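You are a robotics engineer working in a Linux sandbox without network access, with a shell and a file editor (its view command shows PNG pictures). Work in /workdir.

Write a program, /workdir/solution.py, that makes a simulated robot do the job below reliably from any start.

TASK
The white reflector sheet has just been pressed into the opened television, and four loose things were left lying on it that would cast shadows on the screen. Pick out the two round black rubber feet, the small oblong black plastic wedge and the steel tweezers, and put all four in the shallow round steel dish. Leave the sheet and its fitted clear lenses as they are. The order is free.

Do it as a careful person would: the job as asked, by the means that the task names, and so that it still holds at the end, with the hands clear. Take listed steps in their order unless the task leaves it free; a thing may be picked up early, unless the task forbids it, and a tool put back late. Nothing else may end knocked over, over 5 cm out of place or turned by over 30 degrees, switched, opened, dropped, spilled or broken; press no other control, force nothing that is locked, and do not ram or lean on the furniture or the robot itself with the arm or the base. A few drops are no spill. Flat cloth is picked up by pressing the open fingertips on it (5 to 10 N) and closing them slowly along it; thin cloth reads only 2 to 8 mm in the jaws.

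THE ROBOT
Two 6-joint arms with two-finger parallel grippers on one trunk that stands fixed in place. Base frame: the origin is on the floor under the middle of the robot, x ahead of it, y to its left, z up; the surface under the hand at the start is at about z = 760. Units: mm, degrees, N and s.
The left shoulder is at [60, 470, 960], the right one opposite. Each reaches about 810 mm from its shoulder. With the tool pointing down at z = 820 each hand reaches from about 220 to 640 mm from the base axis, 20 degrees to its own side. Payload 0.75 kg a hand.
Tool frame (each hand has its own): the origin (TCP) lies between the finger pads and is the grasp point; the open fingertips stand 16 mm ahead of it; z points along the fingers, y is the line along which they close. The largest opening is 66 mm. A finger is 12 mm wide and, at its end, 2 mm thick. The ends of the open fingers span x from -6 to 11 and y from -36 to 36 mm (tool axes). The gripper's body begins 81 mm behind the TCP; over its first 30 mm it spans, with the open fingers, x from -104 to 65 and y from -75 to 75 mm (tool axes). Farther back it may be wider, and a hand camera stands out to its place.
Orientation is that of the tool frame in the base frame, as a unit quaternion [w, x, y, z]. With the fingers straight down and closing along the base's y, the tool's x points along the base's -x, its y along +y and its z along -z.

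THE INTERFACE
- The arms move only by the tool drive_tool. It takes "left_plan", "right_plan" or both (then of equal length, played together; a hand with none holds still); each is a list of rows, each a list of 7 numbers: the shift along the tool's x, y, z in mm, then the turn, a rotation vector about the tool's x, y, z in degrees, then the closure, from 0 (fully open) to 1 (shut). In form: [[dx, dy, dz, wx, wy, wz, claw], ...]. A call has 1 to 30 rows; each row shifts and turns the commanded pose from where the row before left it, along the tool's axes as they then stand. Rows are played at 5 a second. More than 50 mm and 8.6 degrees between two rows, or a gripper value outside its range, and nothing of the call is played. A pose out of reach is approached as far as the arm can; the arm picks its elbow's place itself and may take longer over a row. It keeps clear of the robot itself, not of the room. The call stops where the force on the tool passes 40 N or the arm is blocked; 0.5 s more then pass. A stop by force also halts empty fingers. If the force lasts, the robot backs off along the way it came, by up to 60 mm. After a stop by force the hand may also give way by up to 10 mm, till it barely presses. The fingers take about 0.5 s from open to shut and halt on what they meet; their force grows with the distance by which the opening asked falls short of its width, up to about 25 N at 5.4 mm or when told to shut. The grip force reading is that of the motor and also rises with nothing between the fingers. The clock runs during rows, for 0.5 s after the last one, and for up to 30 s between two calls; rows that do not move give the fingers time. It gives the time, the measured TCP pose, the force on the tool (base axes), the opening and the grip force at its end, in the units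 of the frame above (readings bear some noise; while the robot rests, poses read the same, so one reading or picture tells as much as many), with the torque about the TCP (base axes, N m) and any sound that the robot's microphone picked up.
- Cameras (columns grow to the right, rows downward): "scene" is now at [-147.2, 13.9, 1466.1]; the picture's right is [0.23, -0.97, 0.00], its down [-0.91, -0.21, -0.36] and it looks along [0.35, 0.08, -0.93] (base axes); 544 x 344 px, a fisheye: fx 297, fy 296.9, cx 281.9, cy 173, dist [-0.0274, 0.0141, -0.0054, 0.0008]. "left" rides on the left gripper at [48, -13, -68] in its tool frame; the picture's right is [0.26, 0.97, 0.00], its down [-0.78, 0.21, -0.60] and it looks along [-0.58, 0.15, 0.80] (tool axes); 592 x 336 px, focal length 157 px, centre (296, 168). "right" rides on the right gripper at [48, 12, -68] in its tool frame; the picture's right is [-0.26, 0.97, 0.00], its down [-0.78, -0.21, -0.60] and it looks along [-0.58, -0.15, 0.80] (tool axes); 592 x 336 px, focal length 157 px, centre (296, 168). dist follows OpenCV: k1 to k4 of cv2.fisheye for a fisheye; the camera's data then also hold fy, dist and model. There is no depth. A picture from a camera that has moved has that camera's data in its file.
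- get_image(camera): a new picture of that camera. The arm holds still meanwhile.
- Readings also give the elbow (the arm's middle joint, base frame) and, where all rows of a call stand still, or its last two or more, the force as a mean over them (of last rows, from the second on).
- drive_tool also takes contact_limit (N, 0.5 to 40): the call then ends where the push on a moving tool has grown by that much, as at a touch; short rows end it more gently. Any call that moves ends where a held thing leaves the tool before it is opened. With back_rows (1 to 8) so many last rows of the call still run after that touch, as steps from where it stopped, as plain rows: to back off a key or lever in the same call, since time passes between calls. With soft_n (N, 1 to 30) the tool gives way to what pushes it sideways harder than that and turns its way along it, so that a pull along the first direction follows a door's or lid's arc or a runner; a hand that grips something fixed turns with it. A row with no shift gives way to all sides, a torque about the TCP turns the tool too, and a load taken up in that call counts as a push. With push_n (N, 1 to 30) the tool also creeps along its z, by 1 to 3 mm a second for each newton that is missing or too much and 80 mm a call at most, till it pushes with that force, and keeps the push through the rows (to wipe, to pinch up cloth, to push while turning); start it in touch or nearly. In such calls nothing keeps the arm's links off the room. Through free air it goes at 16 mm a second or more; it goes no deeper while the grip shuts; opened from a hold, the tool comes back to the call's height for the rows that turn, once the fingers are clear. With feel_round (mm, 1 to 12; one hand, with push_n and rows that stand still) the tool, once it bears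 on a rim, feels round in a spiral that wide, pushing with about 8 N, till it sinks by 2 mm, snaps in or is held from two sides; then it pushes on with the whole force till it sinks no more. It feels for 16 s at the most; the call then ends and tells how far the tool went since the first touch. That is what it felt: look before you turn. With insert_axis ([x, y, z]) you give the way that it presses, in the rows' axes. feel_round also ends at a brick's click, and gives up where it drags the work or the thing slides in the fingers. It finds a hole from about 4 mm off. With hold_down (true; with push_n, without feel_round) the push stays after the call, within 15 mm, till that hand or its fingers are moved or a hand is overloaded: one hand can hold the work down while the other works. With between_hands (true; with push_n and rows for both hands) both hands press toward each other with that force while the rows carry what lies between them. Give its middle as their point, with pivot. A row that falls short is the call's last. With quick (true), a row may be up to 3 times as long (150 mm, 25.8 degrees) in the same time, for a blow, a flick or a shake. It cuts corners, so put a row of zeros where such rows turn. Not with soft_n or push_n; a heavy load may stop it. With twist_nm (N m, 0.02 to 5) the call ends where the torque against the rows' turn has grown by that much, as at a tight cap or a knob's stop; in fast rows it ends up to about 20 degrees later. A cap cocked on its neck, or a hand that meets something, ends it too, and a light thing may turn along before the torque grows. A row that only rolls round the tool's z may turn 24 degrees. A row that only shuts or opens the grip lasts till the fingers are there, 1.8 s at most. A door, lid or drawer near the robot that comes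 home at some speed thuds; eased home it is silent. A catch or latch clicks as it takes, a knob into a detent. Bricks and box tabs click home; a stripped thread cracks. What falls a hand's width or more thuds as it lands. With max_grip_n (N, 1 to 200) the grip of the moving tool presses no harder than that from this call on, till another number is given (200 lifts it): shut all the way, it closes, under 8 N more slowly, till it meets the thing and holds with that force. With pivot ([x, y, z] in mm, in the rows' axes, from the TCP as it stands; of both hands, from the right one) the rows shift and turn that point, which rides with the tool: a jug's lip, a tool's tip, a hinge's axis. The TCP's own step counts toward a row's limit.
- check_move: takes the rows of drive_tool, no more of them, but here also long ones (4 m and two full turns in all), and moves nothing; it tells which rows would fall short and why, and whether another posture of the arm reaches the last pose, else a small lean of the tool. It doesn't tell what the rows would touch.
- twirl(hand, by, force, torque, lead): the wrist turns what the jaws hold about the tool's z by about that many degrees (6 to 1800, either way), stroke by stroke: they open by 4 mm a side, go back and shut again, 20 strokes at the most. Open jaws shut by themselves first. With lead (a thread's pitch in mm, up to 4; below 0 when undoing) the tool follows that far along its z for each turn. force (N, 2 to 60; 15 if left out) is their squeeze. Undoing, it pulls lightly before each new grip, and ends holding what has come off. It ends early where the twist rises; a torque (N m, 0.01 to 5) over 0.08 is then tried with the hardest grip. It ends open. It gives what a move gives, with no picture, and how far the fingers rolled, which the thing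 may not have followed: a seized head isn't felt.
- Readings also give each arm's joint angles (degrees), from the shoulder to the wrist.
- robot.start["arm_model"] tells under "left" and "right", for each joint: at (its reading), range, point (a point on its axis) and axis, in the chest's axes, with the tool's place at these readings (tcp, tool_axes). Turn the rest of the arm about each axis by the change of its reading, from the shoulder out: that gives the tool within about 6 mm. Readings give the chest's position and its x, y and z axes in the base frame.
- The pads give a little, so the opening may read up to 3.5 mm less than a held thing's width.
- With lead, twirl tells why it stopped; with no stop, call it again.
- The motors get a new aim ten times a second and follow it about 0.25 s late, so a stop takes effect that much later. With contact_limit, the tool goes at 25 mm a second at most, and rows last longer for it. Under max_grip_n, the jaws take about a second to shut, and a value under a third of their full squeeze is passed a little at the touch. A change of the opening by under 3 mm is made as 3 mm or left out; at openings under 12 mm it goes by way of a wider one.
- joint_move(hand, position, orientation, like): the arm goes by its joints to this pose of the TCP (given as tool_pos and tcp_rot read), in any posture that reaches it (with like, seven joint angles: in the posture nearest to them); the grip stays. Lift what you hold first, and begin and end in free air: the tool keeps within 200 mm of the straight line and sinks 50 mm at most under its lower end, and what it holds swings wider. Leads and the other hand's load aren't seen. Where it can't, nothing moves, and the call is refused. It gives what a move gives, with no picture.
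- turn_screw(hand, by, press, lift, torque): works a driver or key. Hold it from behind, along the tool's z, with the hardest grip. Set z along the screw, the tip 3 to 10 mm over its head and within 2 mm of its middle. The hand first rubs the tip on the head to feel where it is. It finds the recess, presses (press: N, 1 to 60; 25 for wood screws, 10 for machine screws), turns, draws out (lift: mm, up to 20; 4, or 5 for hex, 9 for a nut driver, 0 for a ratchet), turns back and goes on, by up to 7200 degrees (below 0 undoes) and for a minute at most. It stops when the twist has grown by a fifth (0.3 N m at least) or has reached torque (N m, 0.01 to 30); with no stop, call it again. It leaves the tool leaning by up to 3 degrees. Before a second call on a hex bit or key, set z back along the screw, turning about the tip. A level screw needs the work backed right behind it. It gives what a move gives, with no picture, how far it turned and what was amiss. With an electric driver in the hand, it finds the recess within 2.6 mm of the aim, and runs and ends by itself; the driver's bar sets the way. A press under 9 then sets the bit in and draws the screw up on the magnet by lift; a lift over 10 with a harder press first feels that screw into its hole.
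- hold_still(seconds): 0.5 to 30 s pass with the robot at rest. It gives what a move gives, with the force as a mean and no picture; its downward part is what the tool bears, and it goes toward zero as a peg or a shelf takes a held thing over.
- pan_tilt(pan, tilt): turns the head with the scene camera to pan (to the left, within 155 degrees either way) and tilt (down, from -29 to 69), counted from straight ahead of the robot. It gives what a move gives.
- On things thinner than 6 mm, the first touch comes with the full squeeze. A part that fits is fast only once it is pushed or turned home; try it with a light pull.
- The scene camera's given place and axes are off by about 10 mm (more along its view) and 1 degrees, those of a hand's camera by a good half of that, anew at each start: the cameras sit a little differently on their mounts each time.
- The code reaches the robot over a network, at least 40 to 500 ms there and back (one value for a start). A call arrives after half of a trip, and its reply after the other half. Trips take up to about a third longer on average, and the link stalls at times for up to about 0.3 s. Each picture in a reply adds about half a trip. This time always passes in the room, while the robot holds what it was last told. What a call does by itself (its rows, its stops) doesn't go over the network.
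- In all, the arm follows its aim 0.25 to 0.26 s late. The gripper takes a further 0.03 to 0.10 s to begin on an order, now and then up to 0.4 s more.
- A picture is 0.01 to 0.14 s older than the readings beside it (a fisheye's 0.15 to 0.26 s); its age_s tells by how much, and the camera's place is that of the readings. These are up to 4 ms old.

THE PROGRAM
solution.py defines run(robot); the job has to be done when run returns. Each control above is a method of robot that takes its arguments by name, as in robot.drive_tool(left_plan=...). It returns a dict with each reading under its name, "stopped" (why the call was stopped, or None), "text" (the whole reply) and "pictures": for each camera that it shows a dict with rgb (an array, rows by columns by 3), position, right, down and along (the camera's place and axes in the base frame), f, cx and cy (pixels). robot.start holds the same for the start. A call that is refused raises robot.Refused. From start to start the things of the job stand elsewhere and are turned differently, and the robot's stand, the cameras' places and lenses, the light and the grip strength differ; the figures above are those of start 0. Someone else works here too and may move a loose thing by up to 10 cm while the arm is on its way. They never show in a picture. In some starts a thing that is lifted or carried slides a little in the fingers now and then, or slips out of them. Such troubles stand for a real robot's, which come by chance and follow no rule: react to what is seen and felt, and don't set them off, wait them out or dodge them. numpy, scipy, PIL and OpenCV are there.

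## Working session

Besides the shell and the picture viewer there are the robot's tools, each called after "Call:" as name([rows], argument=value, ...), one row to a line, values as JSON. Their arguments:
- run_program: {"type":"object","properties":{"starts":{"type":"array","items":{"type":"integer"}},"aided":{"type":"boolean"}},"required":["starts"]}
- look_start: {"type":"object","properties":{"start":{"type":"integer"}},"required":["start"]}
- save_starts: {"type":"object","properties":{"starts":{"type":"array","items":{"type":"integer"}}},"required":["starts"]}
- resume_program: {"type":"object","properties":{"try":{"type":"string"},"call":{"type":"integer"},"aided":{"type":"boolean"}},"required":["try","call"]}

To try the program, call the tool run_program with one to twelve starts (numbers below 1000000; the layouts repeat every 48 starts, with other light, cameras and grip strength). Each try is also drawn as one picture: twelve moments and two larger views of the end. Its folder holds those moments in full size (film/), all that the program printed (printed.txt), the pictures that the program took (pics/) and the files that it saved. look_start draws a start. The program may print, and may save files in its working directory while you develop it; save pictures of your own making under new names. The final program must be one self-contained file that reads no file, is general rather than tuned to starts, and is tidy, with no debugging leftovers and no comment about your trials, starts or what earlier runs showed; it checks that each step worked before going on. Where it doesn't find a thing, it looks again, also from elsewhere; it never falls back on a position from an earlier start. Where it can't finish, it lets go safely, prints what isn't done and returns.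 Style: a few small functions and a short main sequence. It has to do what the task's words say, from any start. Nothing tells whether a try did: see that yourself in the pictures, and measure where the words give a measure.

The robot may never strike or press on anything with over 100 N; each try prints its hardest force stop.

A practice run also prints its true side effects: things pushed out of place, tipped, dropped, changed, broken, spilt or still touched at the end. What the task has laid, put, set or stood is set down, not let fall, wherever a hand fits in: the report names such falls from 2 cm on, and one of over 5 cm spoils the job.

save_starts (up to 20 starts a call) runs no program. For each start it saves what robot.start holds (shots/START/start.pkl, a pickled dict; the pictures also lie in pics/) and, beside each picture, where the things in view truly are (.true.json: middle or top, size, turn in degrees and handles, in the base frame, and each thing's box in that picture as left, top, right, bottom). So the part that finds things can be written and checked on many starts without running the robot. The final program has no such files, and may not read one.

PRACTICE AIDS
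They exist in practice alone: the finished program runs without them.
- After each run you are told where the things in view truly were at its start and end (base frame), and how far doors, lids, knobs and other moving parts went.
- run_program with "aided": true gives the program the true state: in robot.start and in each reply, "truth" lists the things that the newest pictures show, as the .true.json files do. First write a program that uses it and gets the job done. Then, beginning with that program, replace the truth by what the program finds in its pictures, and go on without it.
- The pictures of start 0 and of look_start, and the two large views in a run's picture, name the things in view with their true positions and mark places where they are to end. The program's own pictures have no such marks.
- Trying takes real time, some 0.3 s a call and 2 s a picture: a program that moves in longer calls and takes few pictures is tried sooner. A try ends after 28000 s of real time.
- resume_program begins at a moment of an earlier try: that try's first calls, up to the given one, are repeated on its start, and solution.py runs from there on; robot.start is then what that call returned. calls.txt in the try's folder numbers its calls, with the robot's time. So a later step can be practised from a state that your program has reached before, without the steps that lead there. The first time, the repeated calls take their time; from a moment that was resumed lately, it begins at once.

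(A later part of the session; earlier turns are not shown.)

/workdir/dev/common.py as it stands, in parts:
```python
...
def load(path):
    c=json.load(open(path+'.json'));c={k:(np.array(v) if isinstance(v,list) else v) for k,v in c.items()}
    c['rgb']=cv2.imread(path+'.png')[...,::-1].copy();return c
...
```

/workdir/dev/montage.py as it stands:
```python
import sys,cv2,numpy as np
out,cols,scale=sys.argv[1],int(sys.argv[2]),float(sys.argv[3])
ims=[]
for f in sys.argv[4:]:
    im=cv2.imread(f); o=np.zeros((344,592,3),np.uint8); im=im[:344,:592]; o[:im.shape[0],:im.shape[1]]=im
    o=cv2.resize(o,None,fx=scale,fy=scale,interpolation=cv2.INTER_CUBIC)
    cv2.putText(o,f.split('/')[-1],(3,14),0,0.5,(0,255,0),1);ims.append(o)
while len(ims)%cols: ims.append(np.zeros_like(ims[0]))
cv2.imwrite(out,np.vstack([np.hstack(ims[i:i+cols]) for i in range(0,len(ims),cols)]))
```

```bash
cd /workdir && cat > dev/j.py <<'E'
import sys,pickle,numpy as np
sys.path.insert(0,'dev');from kin import *
np.set_printoptions(precision=1,suppress=True,linewidth=200)
for s,hs in ((0,['right','left']),(14,['right'])):
  L=pickle.load(open(f'runs/004_start{s}/log.pkl','rb'));M=pickle.load(open(f'shots/{s}/start.pkl','rb'))['arm_model']
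  for i,(tag,p,R,r) in enumerate(L):
    if p is None or tag in('park',): continue
    h='right' if i<59 else 'left'
    if h not in hs or (h=='left' and tag!='grid'): continue
    q=np.array(r[h+'_joint angles']);qc=ik(M[h],p,R,q)
    print(s,h[0],f'{tag:5}',np.delete(qc,2),np.delete(q-qc,2),p[2],r[h+'_tool_pos']-p,r[h+'_force'][2])
E
python3 dev/j.py
```

```text
0 r grid  [54.5 39.3 55.7  0.  76.8 -0. ] [-0.2 -0.4  0.1 -0.3  0.3  0.1] 930.0 [ 1.  -2.6  3.8] -4.1
0 r grid  [54.5 41.4 61.8  0.  68.7 -0. ] [ 0.  -0.8 -0.4 -0.3  0.7  0.1] 880.0 [ 1.  -0.6  8.6] 6.3
0 r grid  [58.7 41.7 61.1 -0.6 69.   4.4] [-0.  -0.5  0.4 -0.4  0.2 -0. ] 880.0 [ 0.9 -2.2  2.9] -1.4
0 r grid  [50.2 41.7 61.1  0.7 69.  -4.5] [ 0.3 -0.5  0.2 -0.5  0.3  0.5] 880.0 [-2.   0.1  3.4] -1.1
0 r grid  [54.5 32.9 77.   0.  62.  -0. ] [ 0.   2.2 -0.8 -0.3  0.6  0. ] 880.0 [ -0.1  -1.9 -16.2] -3.1
0 r grid  [56.4 43.1 58.6 -5.7 72.3 43.3] [ 0.  -0.1 -0.4  0.   0.5 -0.3] 880.0 [ 0.5 -0.2  3. ] -1.6
0 r grid  [ 52.5  43.   58.7   5.7  72.3 -43.4] [ 0.1 -0.  -0.3 -0.2  0.4  0. ] 880.0 [-0.3 -0.5  1.5] -2.6
0 r grid  [54.5 39.6 67.   0.  53.2 -0. ] [-0.1  2.  -0.2 -0.2  0.2 -0.2] 880.0 [ -0.1  -3.  -19.1] -5.0
0 r grid  [54.5 50.9 49.8  0.  71.2 -0. ] [-0.1  0.  -0.7 -0.2  0.7 -0.2] 850.0 [ 0.9 -0.3  2.7] -0.6
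0 r grid  [54.5 52.8 52.   0.  67.1 -0. ] [-0.1 -0.5 -0.5 -0.2  0.6 -0.2] 820.0 [1.7 0.4 7.4] 5.6
0 r       [54.5 52.8 52.   0.  67.1 -0. ] [-0.1 -0.5 -0.1 -0.3  0.3 -0.2] 820.0 [ 1.4 -0.5  5.2] 5.2
0 r down  [54.5 53.7 52.5  0.  65.6 -0. ] [-0.1 -0.5 -0.4 -0.3  0.5 -0.2] 808.0 [2.3 0.2 7.2] 5.1
0 r down  [54.5 54.  52.7  0.  65.1 -0. ] [-0.1 -0.2 -0.5 -0.3  0.6 -0.2] 804.0 [2.1 0.1 4.6] 3.9
0 r down  [54.5 54.4 52.9  0.  64.6 -0. ] [-0.1 -0.5 -0.4 -0.3  0.5 -0.2] 800.0 [2.1 0.  6.4] 4.5
0 r down  [54.5 54.7 53.   0.  64.2 -0. ] [-0.1 -0.4 -0.5 -0.3  0.6 -0.2] 796.0 [1.9 0.1 6.4] 4.3
0 r down  [54.5 55.  53.1  0.  63.7 -0. ] [-0.1 -0.3 -0.6 -0.3  0.5 -0.2] 792.0 [2.6 0.6 6.5] 5.5
0 r down  [54.5 55.4 53.2  0.  63.2 -0. ] [-0.1 -0.3 -0.6 -0.3  0.6 -0.1] 788.0 [2.2 0.8 6.2] 4.8
0 r down  [54.5 55.8 53.3  0.  62.8 -0. ] [ 0.  -0.4 -0.7 -0.3  0.5 -0.1] 784.0 [2.  1.2 6.7] 5.8
0 r down  [54.5 56.1 53.4  0.  62.3 -0. ] [ 0.  -0.4 -0.7 -0.3  0.7  0. ] 780.0 [2.1 1.6 7.2] 5.7
0 r down  [54.5 56.5 53.4  0.  61.9 -0. ] [ 0.  -0.7 -0.7 -0.4  0.9  0. ] 776.0 [ 2.1  1.6 10.6] 8.7
0 r down  [54.5 56.9 53.5  0.  61.5 -0. ] [ 0.  -1.1 -0.8 -0.4  0.8  0. ] 772.0 [ 3.5  3.2 15.2] 12.5
0 r close [54.5 56.9 53.5  0.  61.5 -0. ] [ 0.3 -1.1 -0.8 -0.   0.6 -0.1] 772.0 [ 0.6  5.9 14.9] 13.6
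0 r up    [54.5 56.5 53.4  0.  61.9 -0. ] [ 0.3 -0.7 -0.6 -0.   0.2 -0.1] 776.0 [ 0.5  5.9 10.7] 9.8
0 r up    [54.5 55.8 53.3  0.  62.8 -0. ] [ 0.2  0.  -0.7 -0.   0.2 -0.1] 784.0 [-0.4  3.5  3. ] 3.3
0 r up    [54.5 55.  53.1  0.  63.7 -0. ] [ 0.2  0.8 -0.7 -0.3  0.4  0.1] 792.0 [-1.4  0.3 -4.6] -0.4
0 r up    [54.5 54.4 52.9  0.  64.6 -0. ] [ 0.1  1.4 -0.7 -0.1  0.6 -0.2] 800.0 [ -2.4  -1.9 -11.8] -3.4
0 r up    [54.5 53.7 52.5  0.  65.6 -0. ] [ 0.1  2.1 -0.4 -0.1  0.4 -0.2] 808.0 [ -3.7  -3.8 -19.5] -6.1
0 r up    [54.5 53.1 52.2  0.  66.6 -0. ] [ 0.   2.7 -0.8 -0.1  0.6 -0.3] 816.0 [ -3.4  -4.6 -23.6] -8.9
0 r up    [54.5 49.  43.8  0.  79.1 -0. ] [ 0.1  2.7 -0.9 -0.2  0.5 -0.3] 900.0 [ -1.2  -1.5 -24.2] -8.5
0 l grid  [37.1 15.9 94.1  0.  70.1 -0. ] [-0.5 -0.9  0.7  0.5 -0.2 -0.5] 930.0 [-0.9  2.9  3.1] -2.4
0 l grid  [37.1 19.7 98.6  0.  61.7 -0. ] [-0.3 -0.5 -0.6  0.4  0.2 -0.3] 880.0 [ 3.4 -1.6  6.8] 6.1
0 l grid  [31.6 20.  98.1  0.  61.9 -5.5] [ 0.1 -0.5 -0.2  0.4  0.   0.1] 880.0 [ 0.9 -2.3  5.2] 4.4
0 l grid  [42.5 20.  98.1  0.  61.9  5.4] [ 0.  -0.6  0.1  0.2 -0.1  0.1] 880.0 [-0.1 -1.1  4.5] 0.2
0 l grid  [ 37.1  13.2 108.7   0.   58.1  -0. ] [ 0.2  1.4  0.   0.3 -0.3  0.2] 880.0 [-2.2 -1.4 -8.7] -3.5
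0 l grid  [ 37.1  19.7  98.6  -0.   61.7 -40. ] [-0.1 -0.7  0.3  0.5  0.1 -0.4] 880.0 [-1.7 -0.2  3.8] -0.3
0 l grid  [37.1 19.7 98.6  0.  61.7 39.9] [-0.1 -0.5  0.1  0.5  0.1 -0.6] 880.0 [-0.9 -0.3  3.7] 1.4
0 l grid  [ 37.1  18.2 102.    0.   47.8  -0. ] [ 0.   1.  -0.5  0.4  0.5 -0.3] 880.0 [-0.9 -0.9 -5.2] 0.2
0 l grid  [37.1 27.4 92.4  0.  60.2 -0. ] [ 0.1 -0.9  0.7  0.3 -0.3 -0.1] 850.0 [-2.1 -0.8  3.8] 0.4
0 l grid  [37.1 30.4 93.8  0.  55.8 -0. ] [ 0.  -0.9 -0.1  0.3  0.1 -0.2] 820.0 [ 1.3 -2.7  7.5] 5.3
14 r grid  [53.5 40.1 58.9  0.  51.5 -0. ] [-0.1 -0.  -0.5 -0.   0.5  0.1] 930.0 [ 1.3 -0.2  2.9] -2.3
14 r grid  [53.5 42.8 63.7  0.  44.  -0. ] [-0.1 -0.4 -0.4  0.1  0.4 -0.2] 880.0 [1.6 0.7 7.5] 5.2
14 r grid  [57.7 43.2 63.1 -3.  44.4  5.8] [-0.1 -0.2 -0.1  0.2  0.1 -0.3] 880.0 [ 1.2 -0.1  2.2] -0.8
14 r grid  [49.2 43.2 63.1  3.  44.4 -5.9] [ 0.  -0.1 -0.3  0.2  0.3 -0.2] 880.0 [0.  0.9 2.3] -0.1
14 r grid  [53.5 34.7 78.6  0.  37.2 -0. ] [-0.3  2.  -0.8  0.4  0.7 -0.5] 880.0 [  0.6  -1.9 -16.5] -3.3
14 r grid  [ 59.9  49.5  51.1 -24.2  60.4  55. ] [-0.2 -0.3  0.2  0.2  0.2 -0.4] 880.0 [ 1.  -2.1  1.5] -0.9
14 r grid  [ 47.   49.5  51.1  24.2  60.4 -55. ] [-0.1 -0.2  0.1  0.4  0.2 -0.4] 880.0 [-0.6  0.2  2.4] -0.9
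14 r grid  [53.5 43.7 66.9  0.  27.9 -0. ] [-0.3  1.9 -0.1  0.2  0.4 -0.2] 880.0 [ -0.3  -3.9 -21.1] -4.7
14 r grid  [53.5 52.4 51.5  0.  46.7 -0. ] [-0.2 -0.4  0.5  0.2 -0.3 -0.3] 850.0 [ 1.  -1.5  1.7] 0.3
14 r grid  [53.5 54.7 52.9  0.  42.9 -0. ] [-0.2 -0.5 -0.3  0.2  0.3 -0.3] 820.0 [2.3 0.3 7. ] 4.7
14 r       [53.5 54.7 52.9  0.  42.9 -0. ] [-0.2 -0.2 -0.2 -0.   0.3 -0.2] 820.0 [ 2.  -0.3  3.8] 3.9
14 r down  [53.5 55.8 53.2  0.  41.6 -0. ] [-0.2 -0.5 -0.2 -0.   0.3 -0.2] 808.0 [2.1 0.  5.6] 4.6
14 r down  [53.5 56.1 53.3  0.  41.1 -0. ] [-0.2 -0.5 -0.1 -0.   0.3 -0.1] 804.0 [1.9 0.  6.3] 5.5
14 r down  [53.5 56.5 53.4  0.  40.7 -0. ] [-0.1 -0.3 -0.2 -0.1  0.4 -0.1] 800.0 [ 1.  -0.6  3.2] 4.1
14 r down  [53.5 56.9 53.4  0.  40.3 -0. ] [-0.1 -0.2 -0.2 -0.1  0.4 -0.1] 796.0 [ 0.6 -0.5  2.6] 3.7
14 r down  [53.5 57.3 53.4  0.  39.8 -0. ] [-0.1 -0.3 -0.2 -0.1  0.3  0. ] 792.0 [1.3 0.4 4.4] 4.6
14 r down  [53.5 57.7 53.5  0.  39.4 -0. ] [-0.1 -0.4 -0.3 -0.1  0.6  0. ] 788.0 [ 1.  -0.1  4.5] 3.6
14 r down  [53.5 58.1 53.5  0.  39.  -0. ] [-0.1 -0.7 -0.3 -0.1  0.5  0. ] 784.0 [1.4 0.7 8.2] 7.5
14 r down  [53.5 58.5 53.4  0.  38.6 -0. ] [-0.1 -0.9 -0.3 -0.1  0.7  0. ] 780.0 [ 2.   1.6 11.4] 9.9
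14 r down  [53.5 58.9 53.4  0.  38.2 -0. ] [-0.1 -1.2 -0.4 -0.1  0.8  0. ] 776.0 [ 2.8  2.3 15.8] 12.7
14 r down  [53.5 59.3 53.4  0.  37.9 -0. ] [-0.1 -1.5 -0.4 -0.1  0.5  0. ] 772.0 [ 3.6  3.7 19.4] 14.2
14 r close [53.5 59.3 53.4  0.  37.9 -0. ] [ 0.2 -1.5 -0.4  0.4  0.4 -0.1] 772.0 [ 0.   6.7 19.4] 13.8
14 r up    [53.5 58.9 53.4  0.  38.2 -0. ] [ 0.2 -1.1 -0.5  0.4  0.1 -0.1] 776.0 [ 0.   6.7 15.4] 10.8
14 r up    [53.5 58.1 53.5  0.  39.  -0. ] [ 0.2 -0.3 -0.6  0.4 -0.3 -0.1] 784.0 [-0.4  6.2  7.6] 4.6
14 r up    [53.5 57.3 53.4  0.  39.8 -0. ] [ 0.2  0.4 -0.5  0.4 -0.3 -0.1] 792.0 [-1.6  4.4 -0.3] 1.6
14 r up    [53.5 56.5 53.4  0.  40.7 -0. ] [ 0.2  1.  -0.6  0.5 -0.3  0. ] 800.0 [-2.8  2.7 -7.8] -2.8
14 r up    [53.5 55.8 53.2  0.  41.6 -0. ] [ 0.2  1.6 -0.3  0.3 -0.3  0. ] 808.0 [ -4.    0.4 -15.6] -5.7
14 r up    [53.5 55.  53.   0.  42.5 -0. ] [ 0.2  2.2 -0.1  0.2 -0.3  0. ] 816.0 [ -5.3  -1.8 -23.5] -8.9
14 r up    [53.5 49.7 47.   0.  53.9 -0. ] [ 0.   1.8  0.9  0.3  0.  -0.2] 900.0 [ -4.2  -3.8 -26.7] -8.2
```

View /workdir/runs/004_start14/film/05.png

```text
The path /workdir/runs/004_start14/film/05.png does not exist. Please provide a valid path.
```

```bash
cd /workdir && ls runs/004_start14/film
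```

```text
00_0s.png
01_7s.png
02_17s.png
03_29s.png
04_40s.png
05_51s.png
06_57s.png
07_68s.png
08_80s.png
09_92s.png
10_104s.png
11_104s.png
```

View /workdir/runs/004_start14/film/04_40s.png

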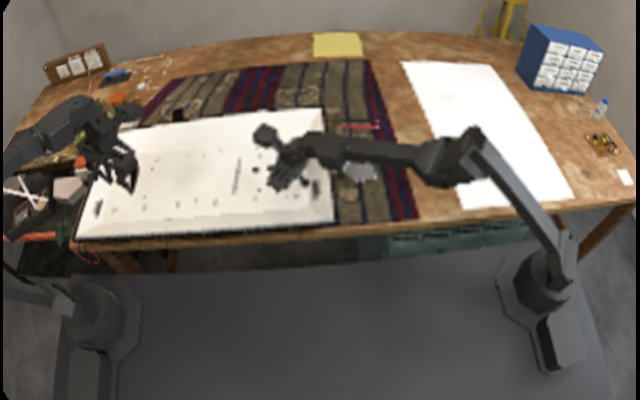

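```bash
cd /workdir && ls runs/004_start14/pics/*.png | wc -l; P=runs/004_start14/pics; F=($(ls $P/*right.png)); G=($(ls $P/*left.png)); python3 dev/montage.py dev/m.png 3 1 ${F[1]} ${F[2]} ${F[9]} ${F[10]} ${F[17]} ${F[21]} ${G[2]} ${G[10]} ${G[18]}
```

```text
59
```

View /workdir/dev/m.png

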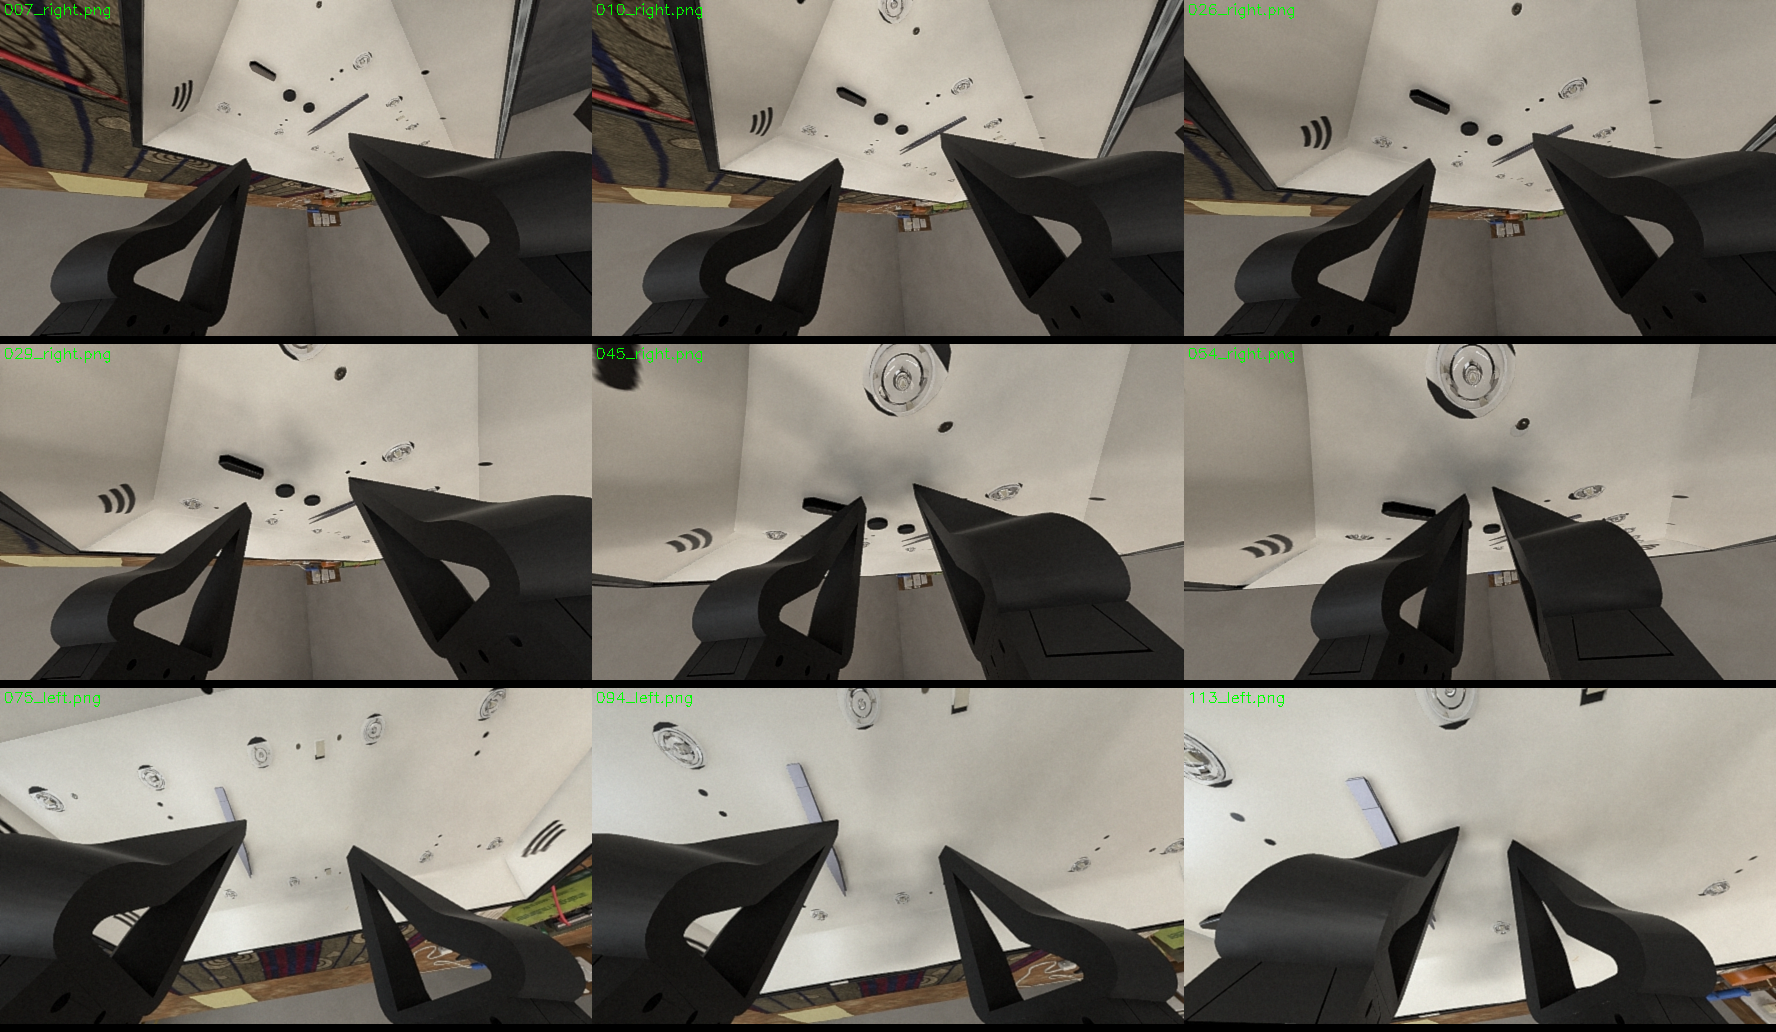

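```bash
cd /workdir && cat > dev/t.py <<'E'
import sys;sys.path.insert(0,'dev');from common import *
ims=[]
for s in range(24):
    c=load(f'shots/{s}/pics/000_scene');im=top(c,190,720,-440,360,772,2).copy()
    cv2.putText(im,str(s),(3,14),0,.5,(0,255,0));ims.append(im)
cv2.imwrite('dev/m.png',np.vstack([np.hstack(ims[i:i+4]) for i in range(0,24,4)])[...,::-1])
E
python3 dev/t.py
```

```text
(no output)
```

View /workdir/dev/m.png

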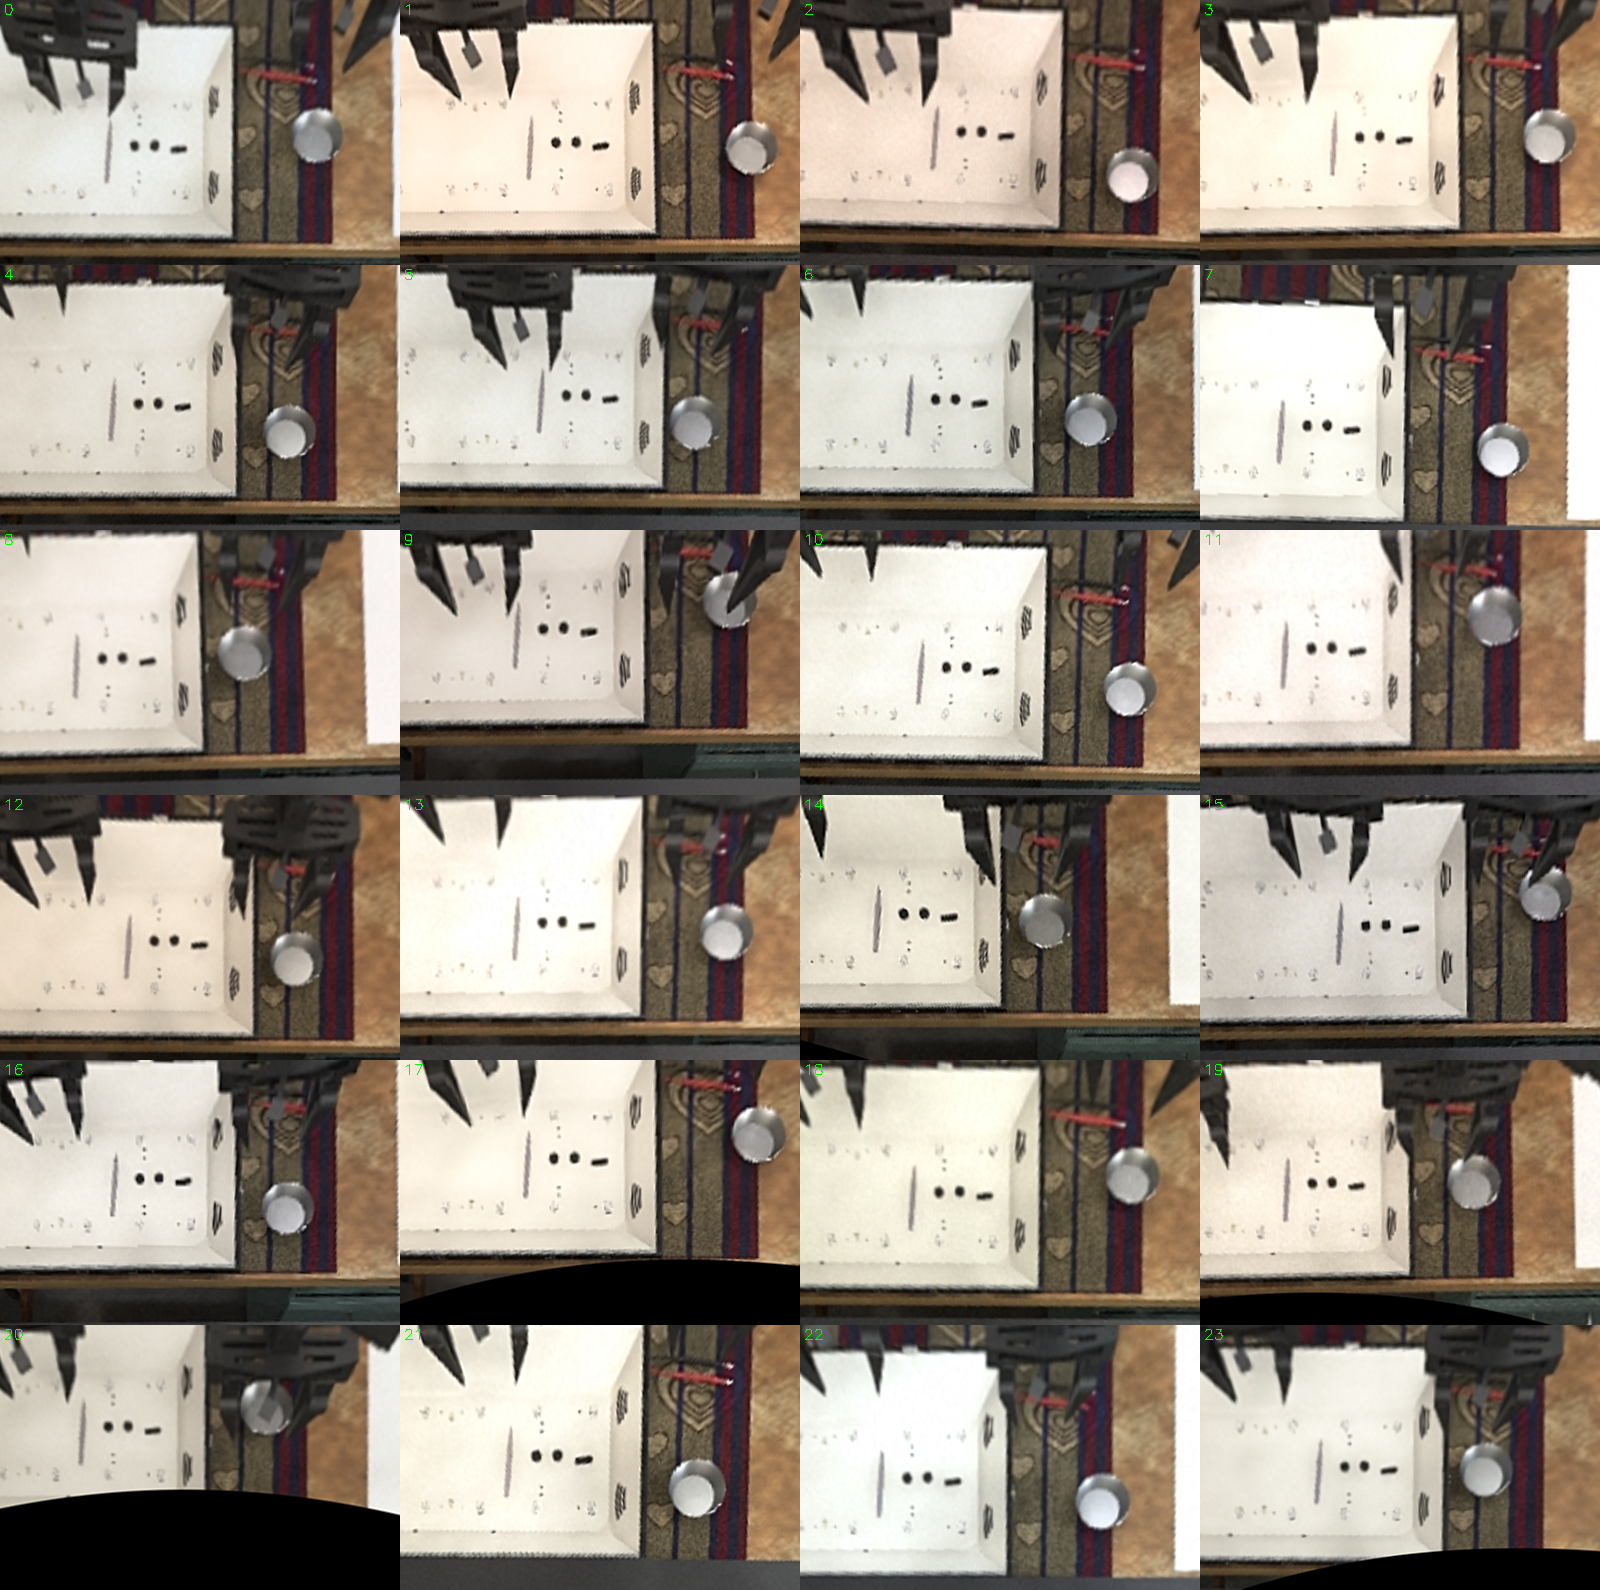

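```bash
cd /workdir && cat > dev/t.py <<'E'
import sys;sys.path.insert(0,'dev');from common import *
ims=[]
for s in (0,1,7,14):
    L=pickle.load(open(f'runs/004_start{s}/log.pkl','rb'))
    row=[];row2=[]
    for i in (6,22,63,79,92):
        r=L[i][3];c=list(r['pictures'].values())[0]
        tw=[t for t in L[2][3]['truth'] if 'sprung' in t['name']][0]['centre']
        im=top(c,tw[0]-100,tw[0]+100,tw[1]-200,tw[1]+100,775,1)
        f=cv2.GaussianBlur(im.astype(np.float32),(0,0),.8)+8
        k=cv2.getStructuringElement(cv2.MORPH_ELLIPSE,(35,35))
        lg=np.log(f)
        cue=lg[...,:2].mean(2)-1.5*(lg[...,2]-lg[...,:2].mean(2))
        d=cv2.morphologyEx(cue,cv2.MORPH_BLACKHAT,k)
        row.append(im);row2.append(cv2.applyColorMap(np.clip(d*255,0,255).astype(np.uint8),cv2.COLORMAP_TURBO)[...,::-1])
    ims+= [np.hstack(row),np.hstack(row2)]
cv2.imwrite('dev/m.png',np.vstack(ims)[...,::-1])
E
python3 dev/t.py
```

```text
(no output)
```

View /workdir/dev/m.png

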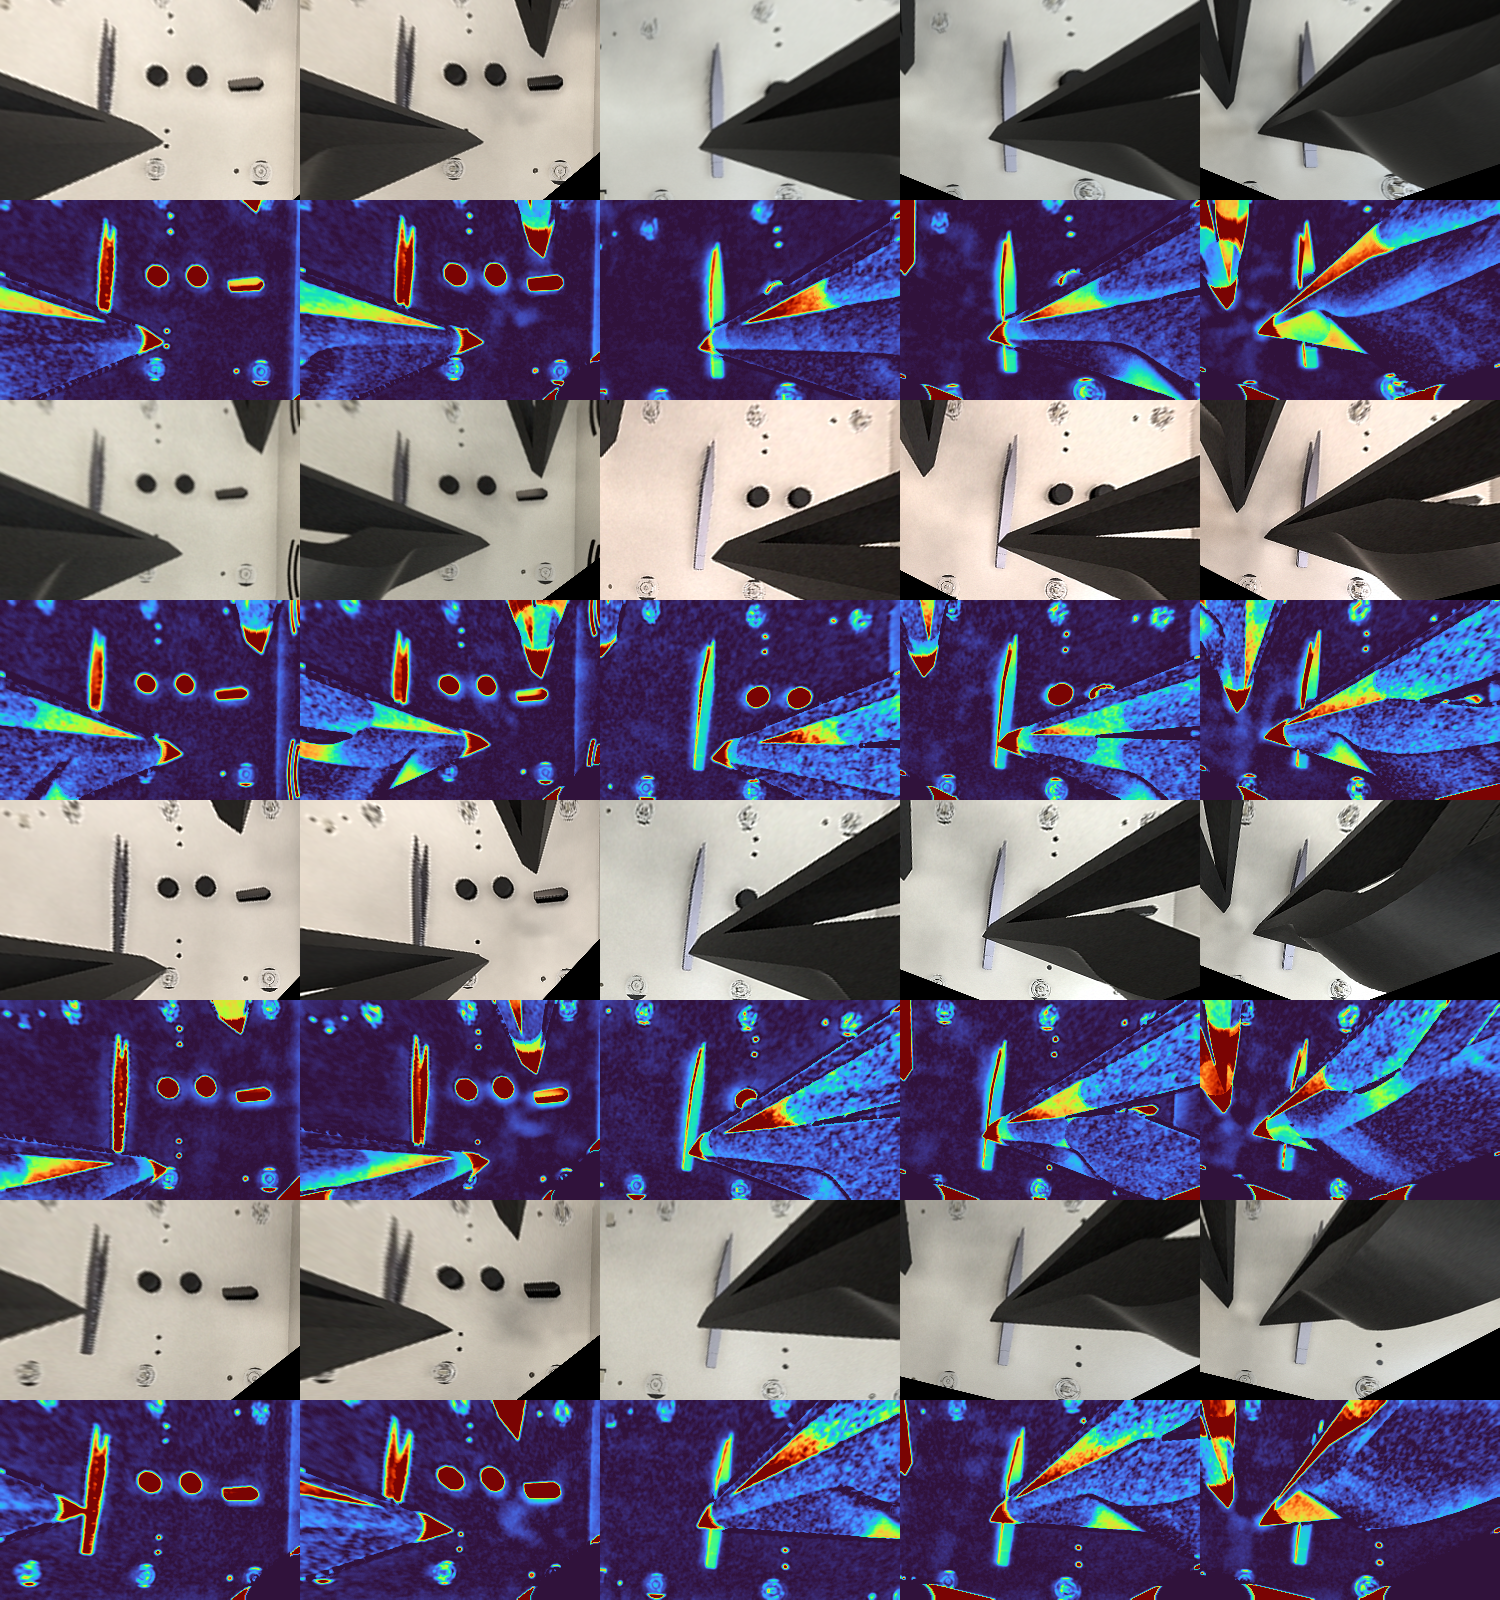

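```bash
cd /workdir && cat > dev/t.py <<'E'
import sys;sys.path.insert(0,'dev');from common import *
P='runs/003_start0/pics/'
ims=[]
for n in ['049_right','051_right','005_right']:
    c=load(P+n)
    for z in (765,786):
        im=top(c,464-70,464+80,-274-75,-274+75,z,.33).copy()[:450,:450]
        cv2.putText(im,f'{n} {z}',(3,14),0,.5,(0,255,0));ims.append(im)
        for k in range(0,450,30): cv2.line(im,(k,440),(k,450),(0,255,0))
cv2.imwrite('dev/m.png',np.vstack([np.hstack(ims[0::2]),np.hstack(ims[1::2])])[...,::-1])
E
python3 dev/t.py
```

```text
(no output)
```

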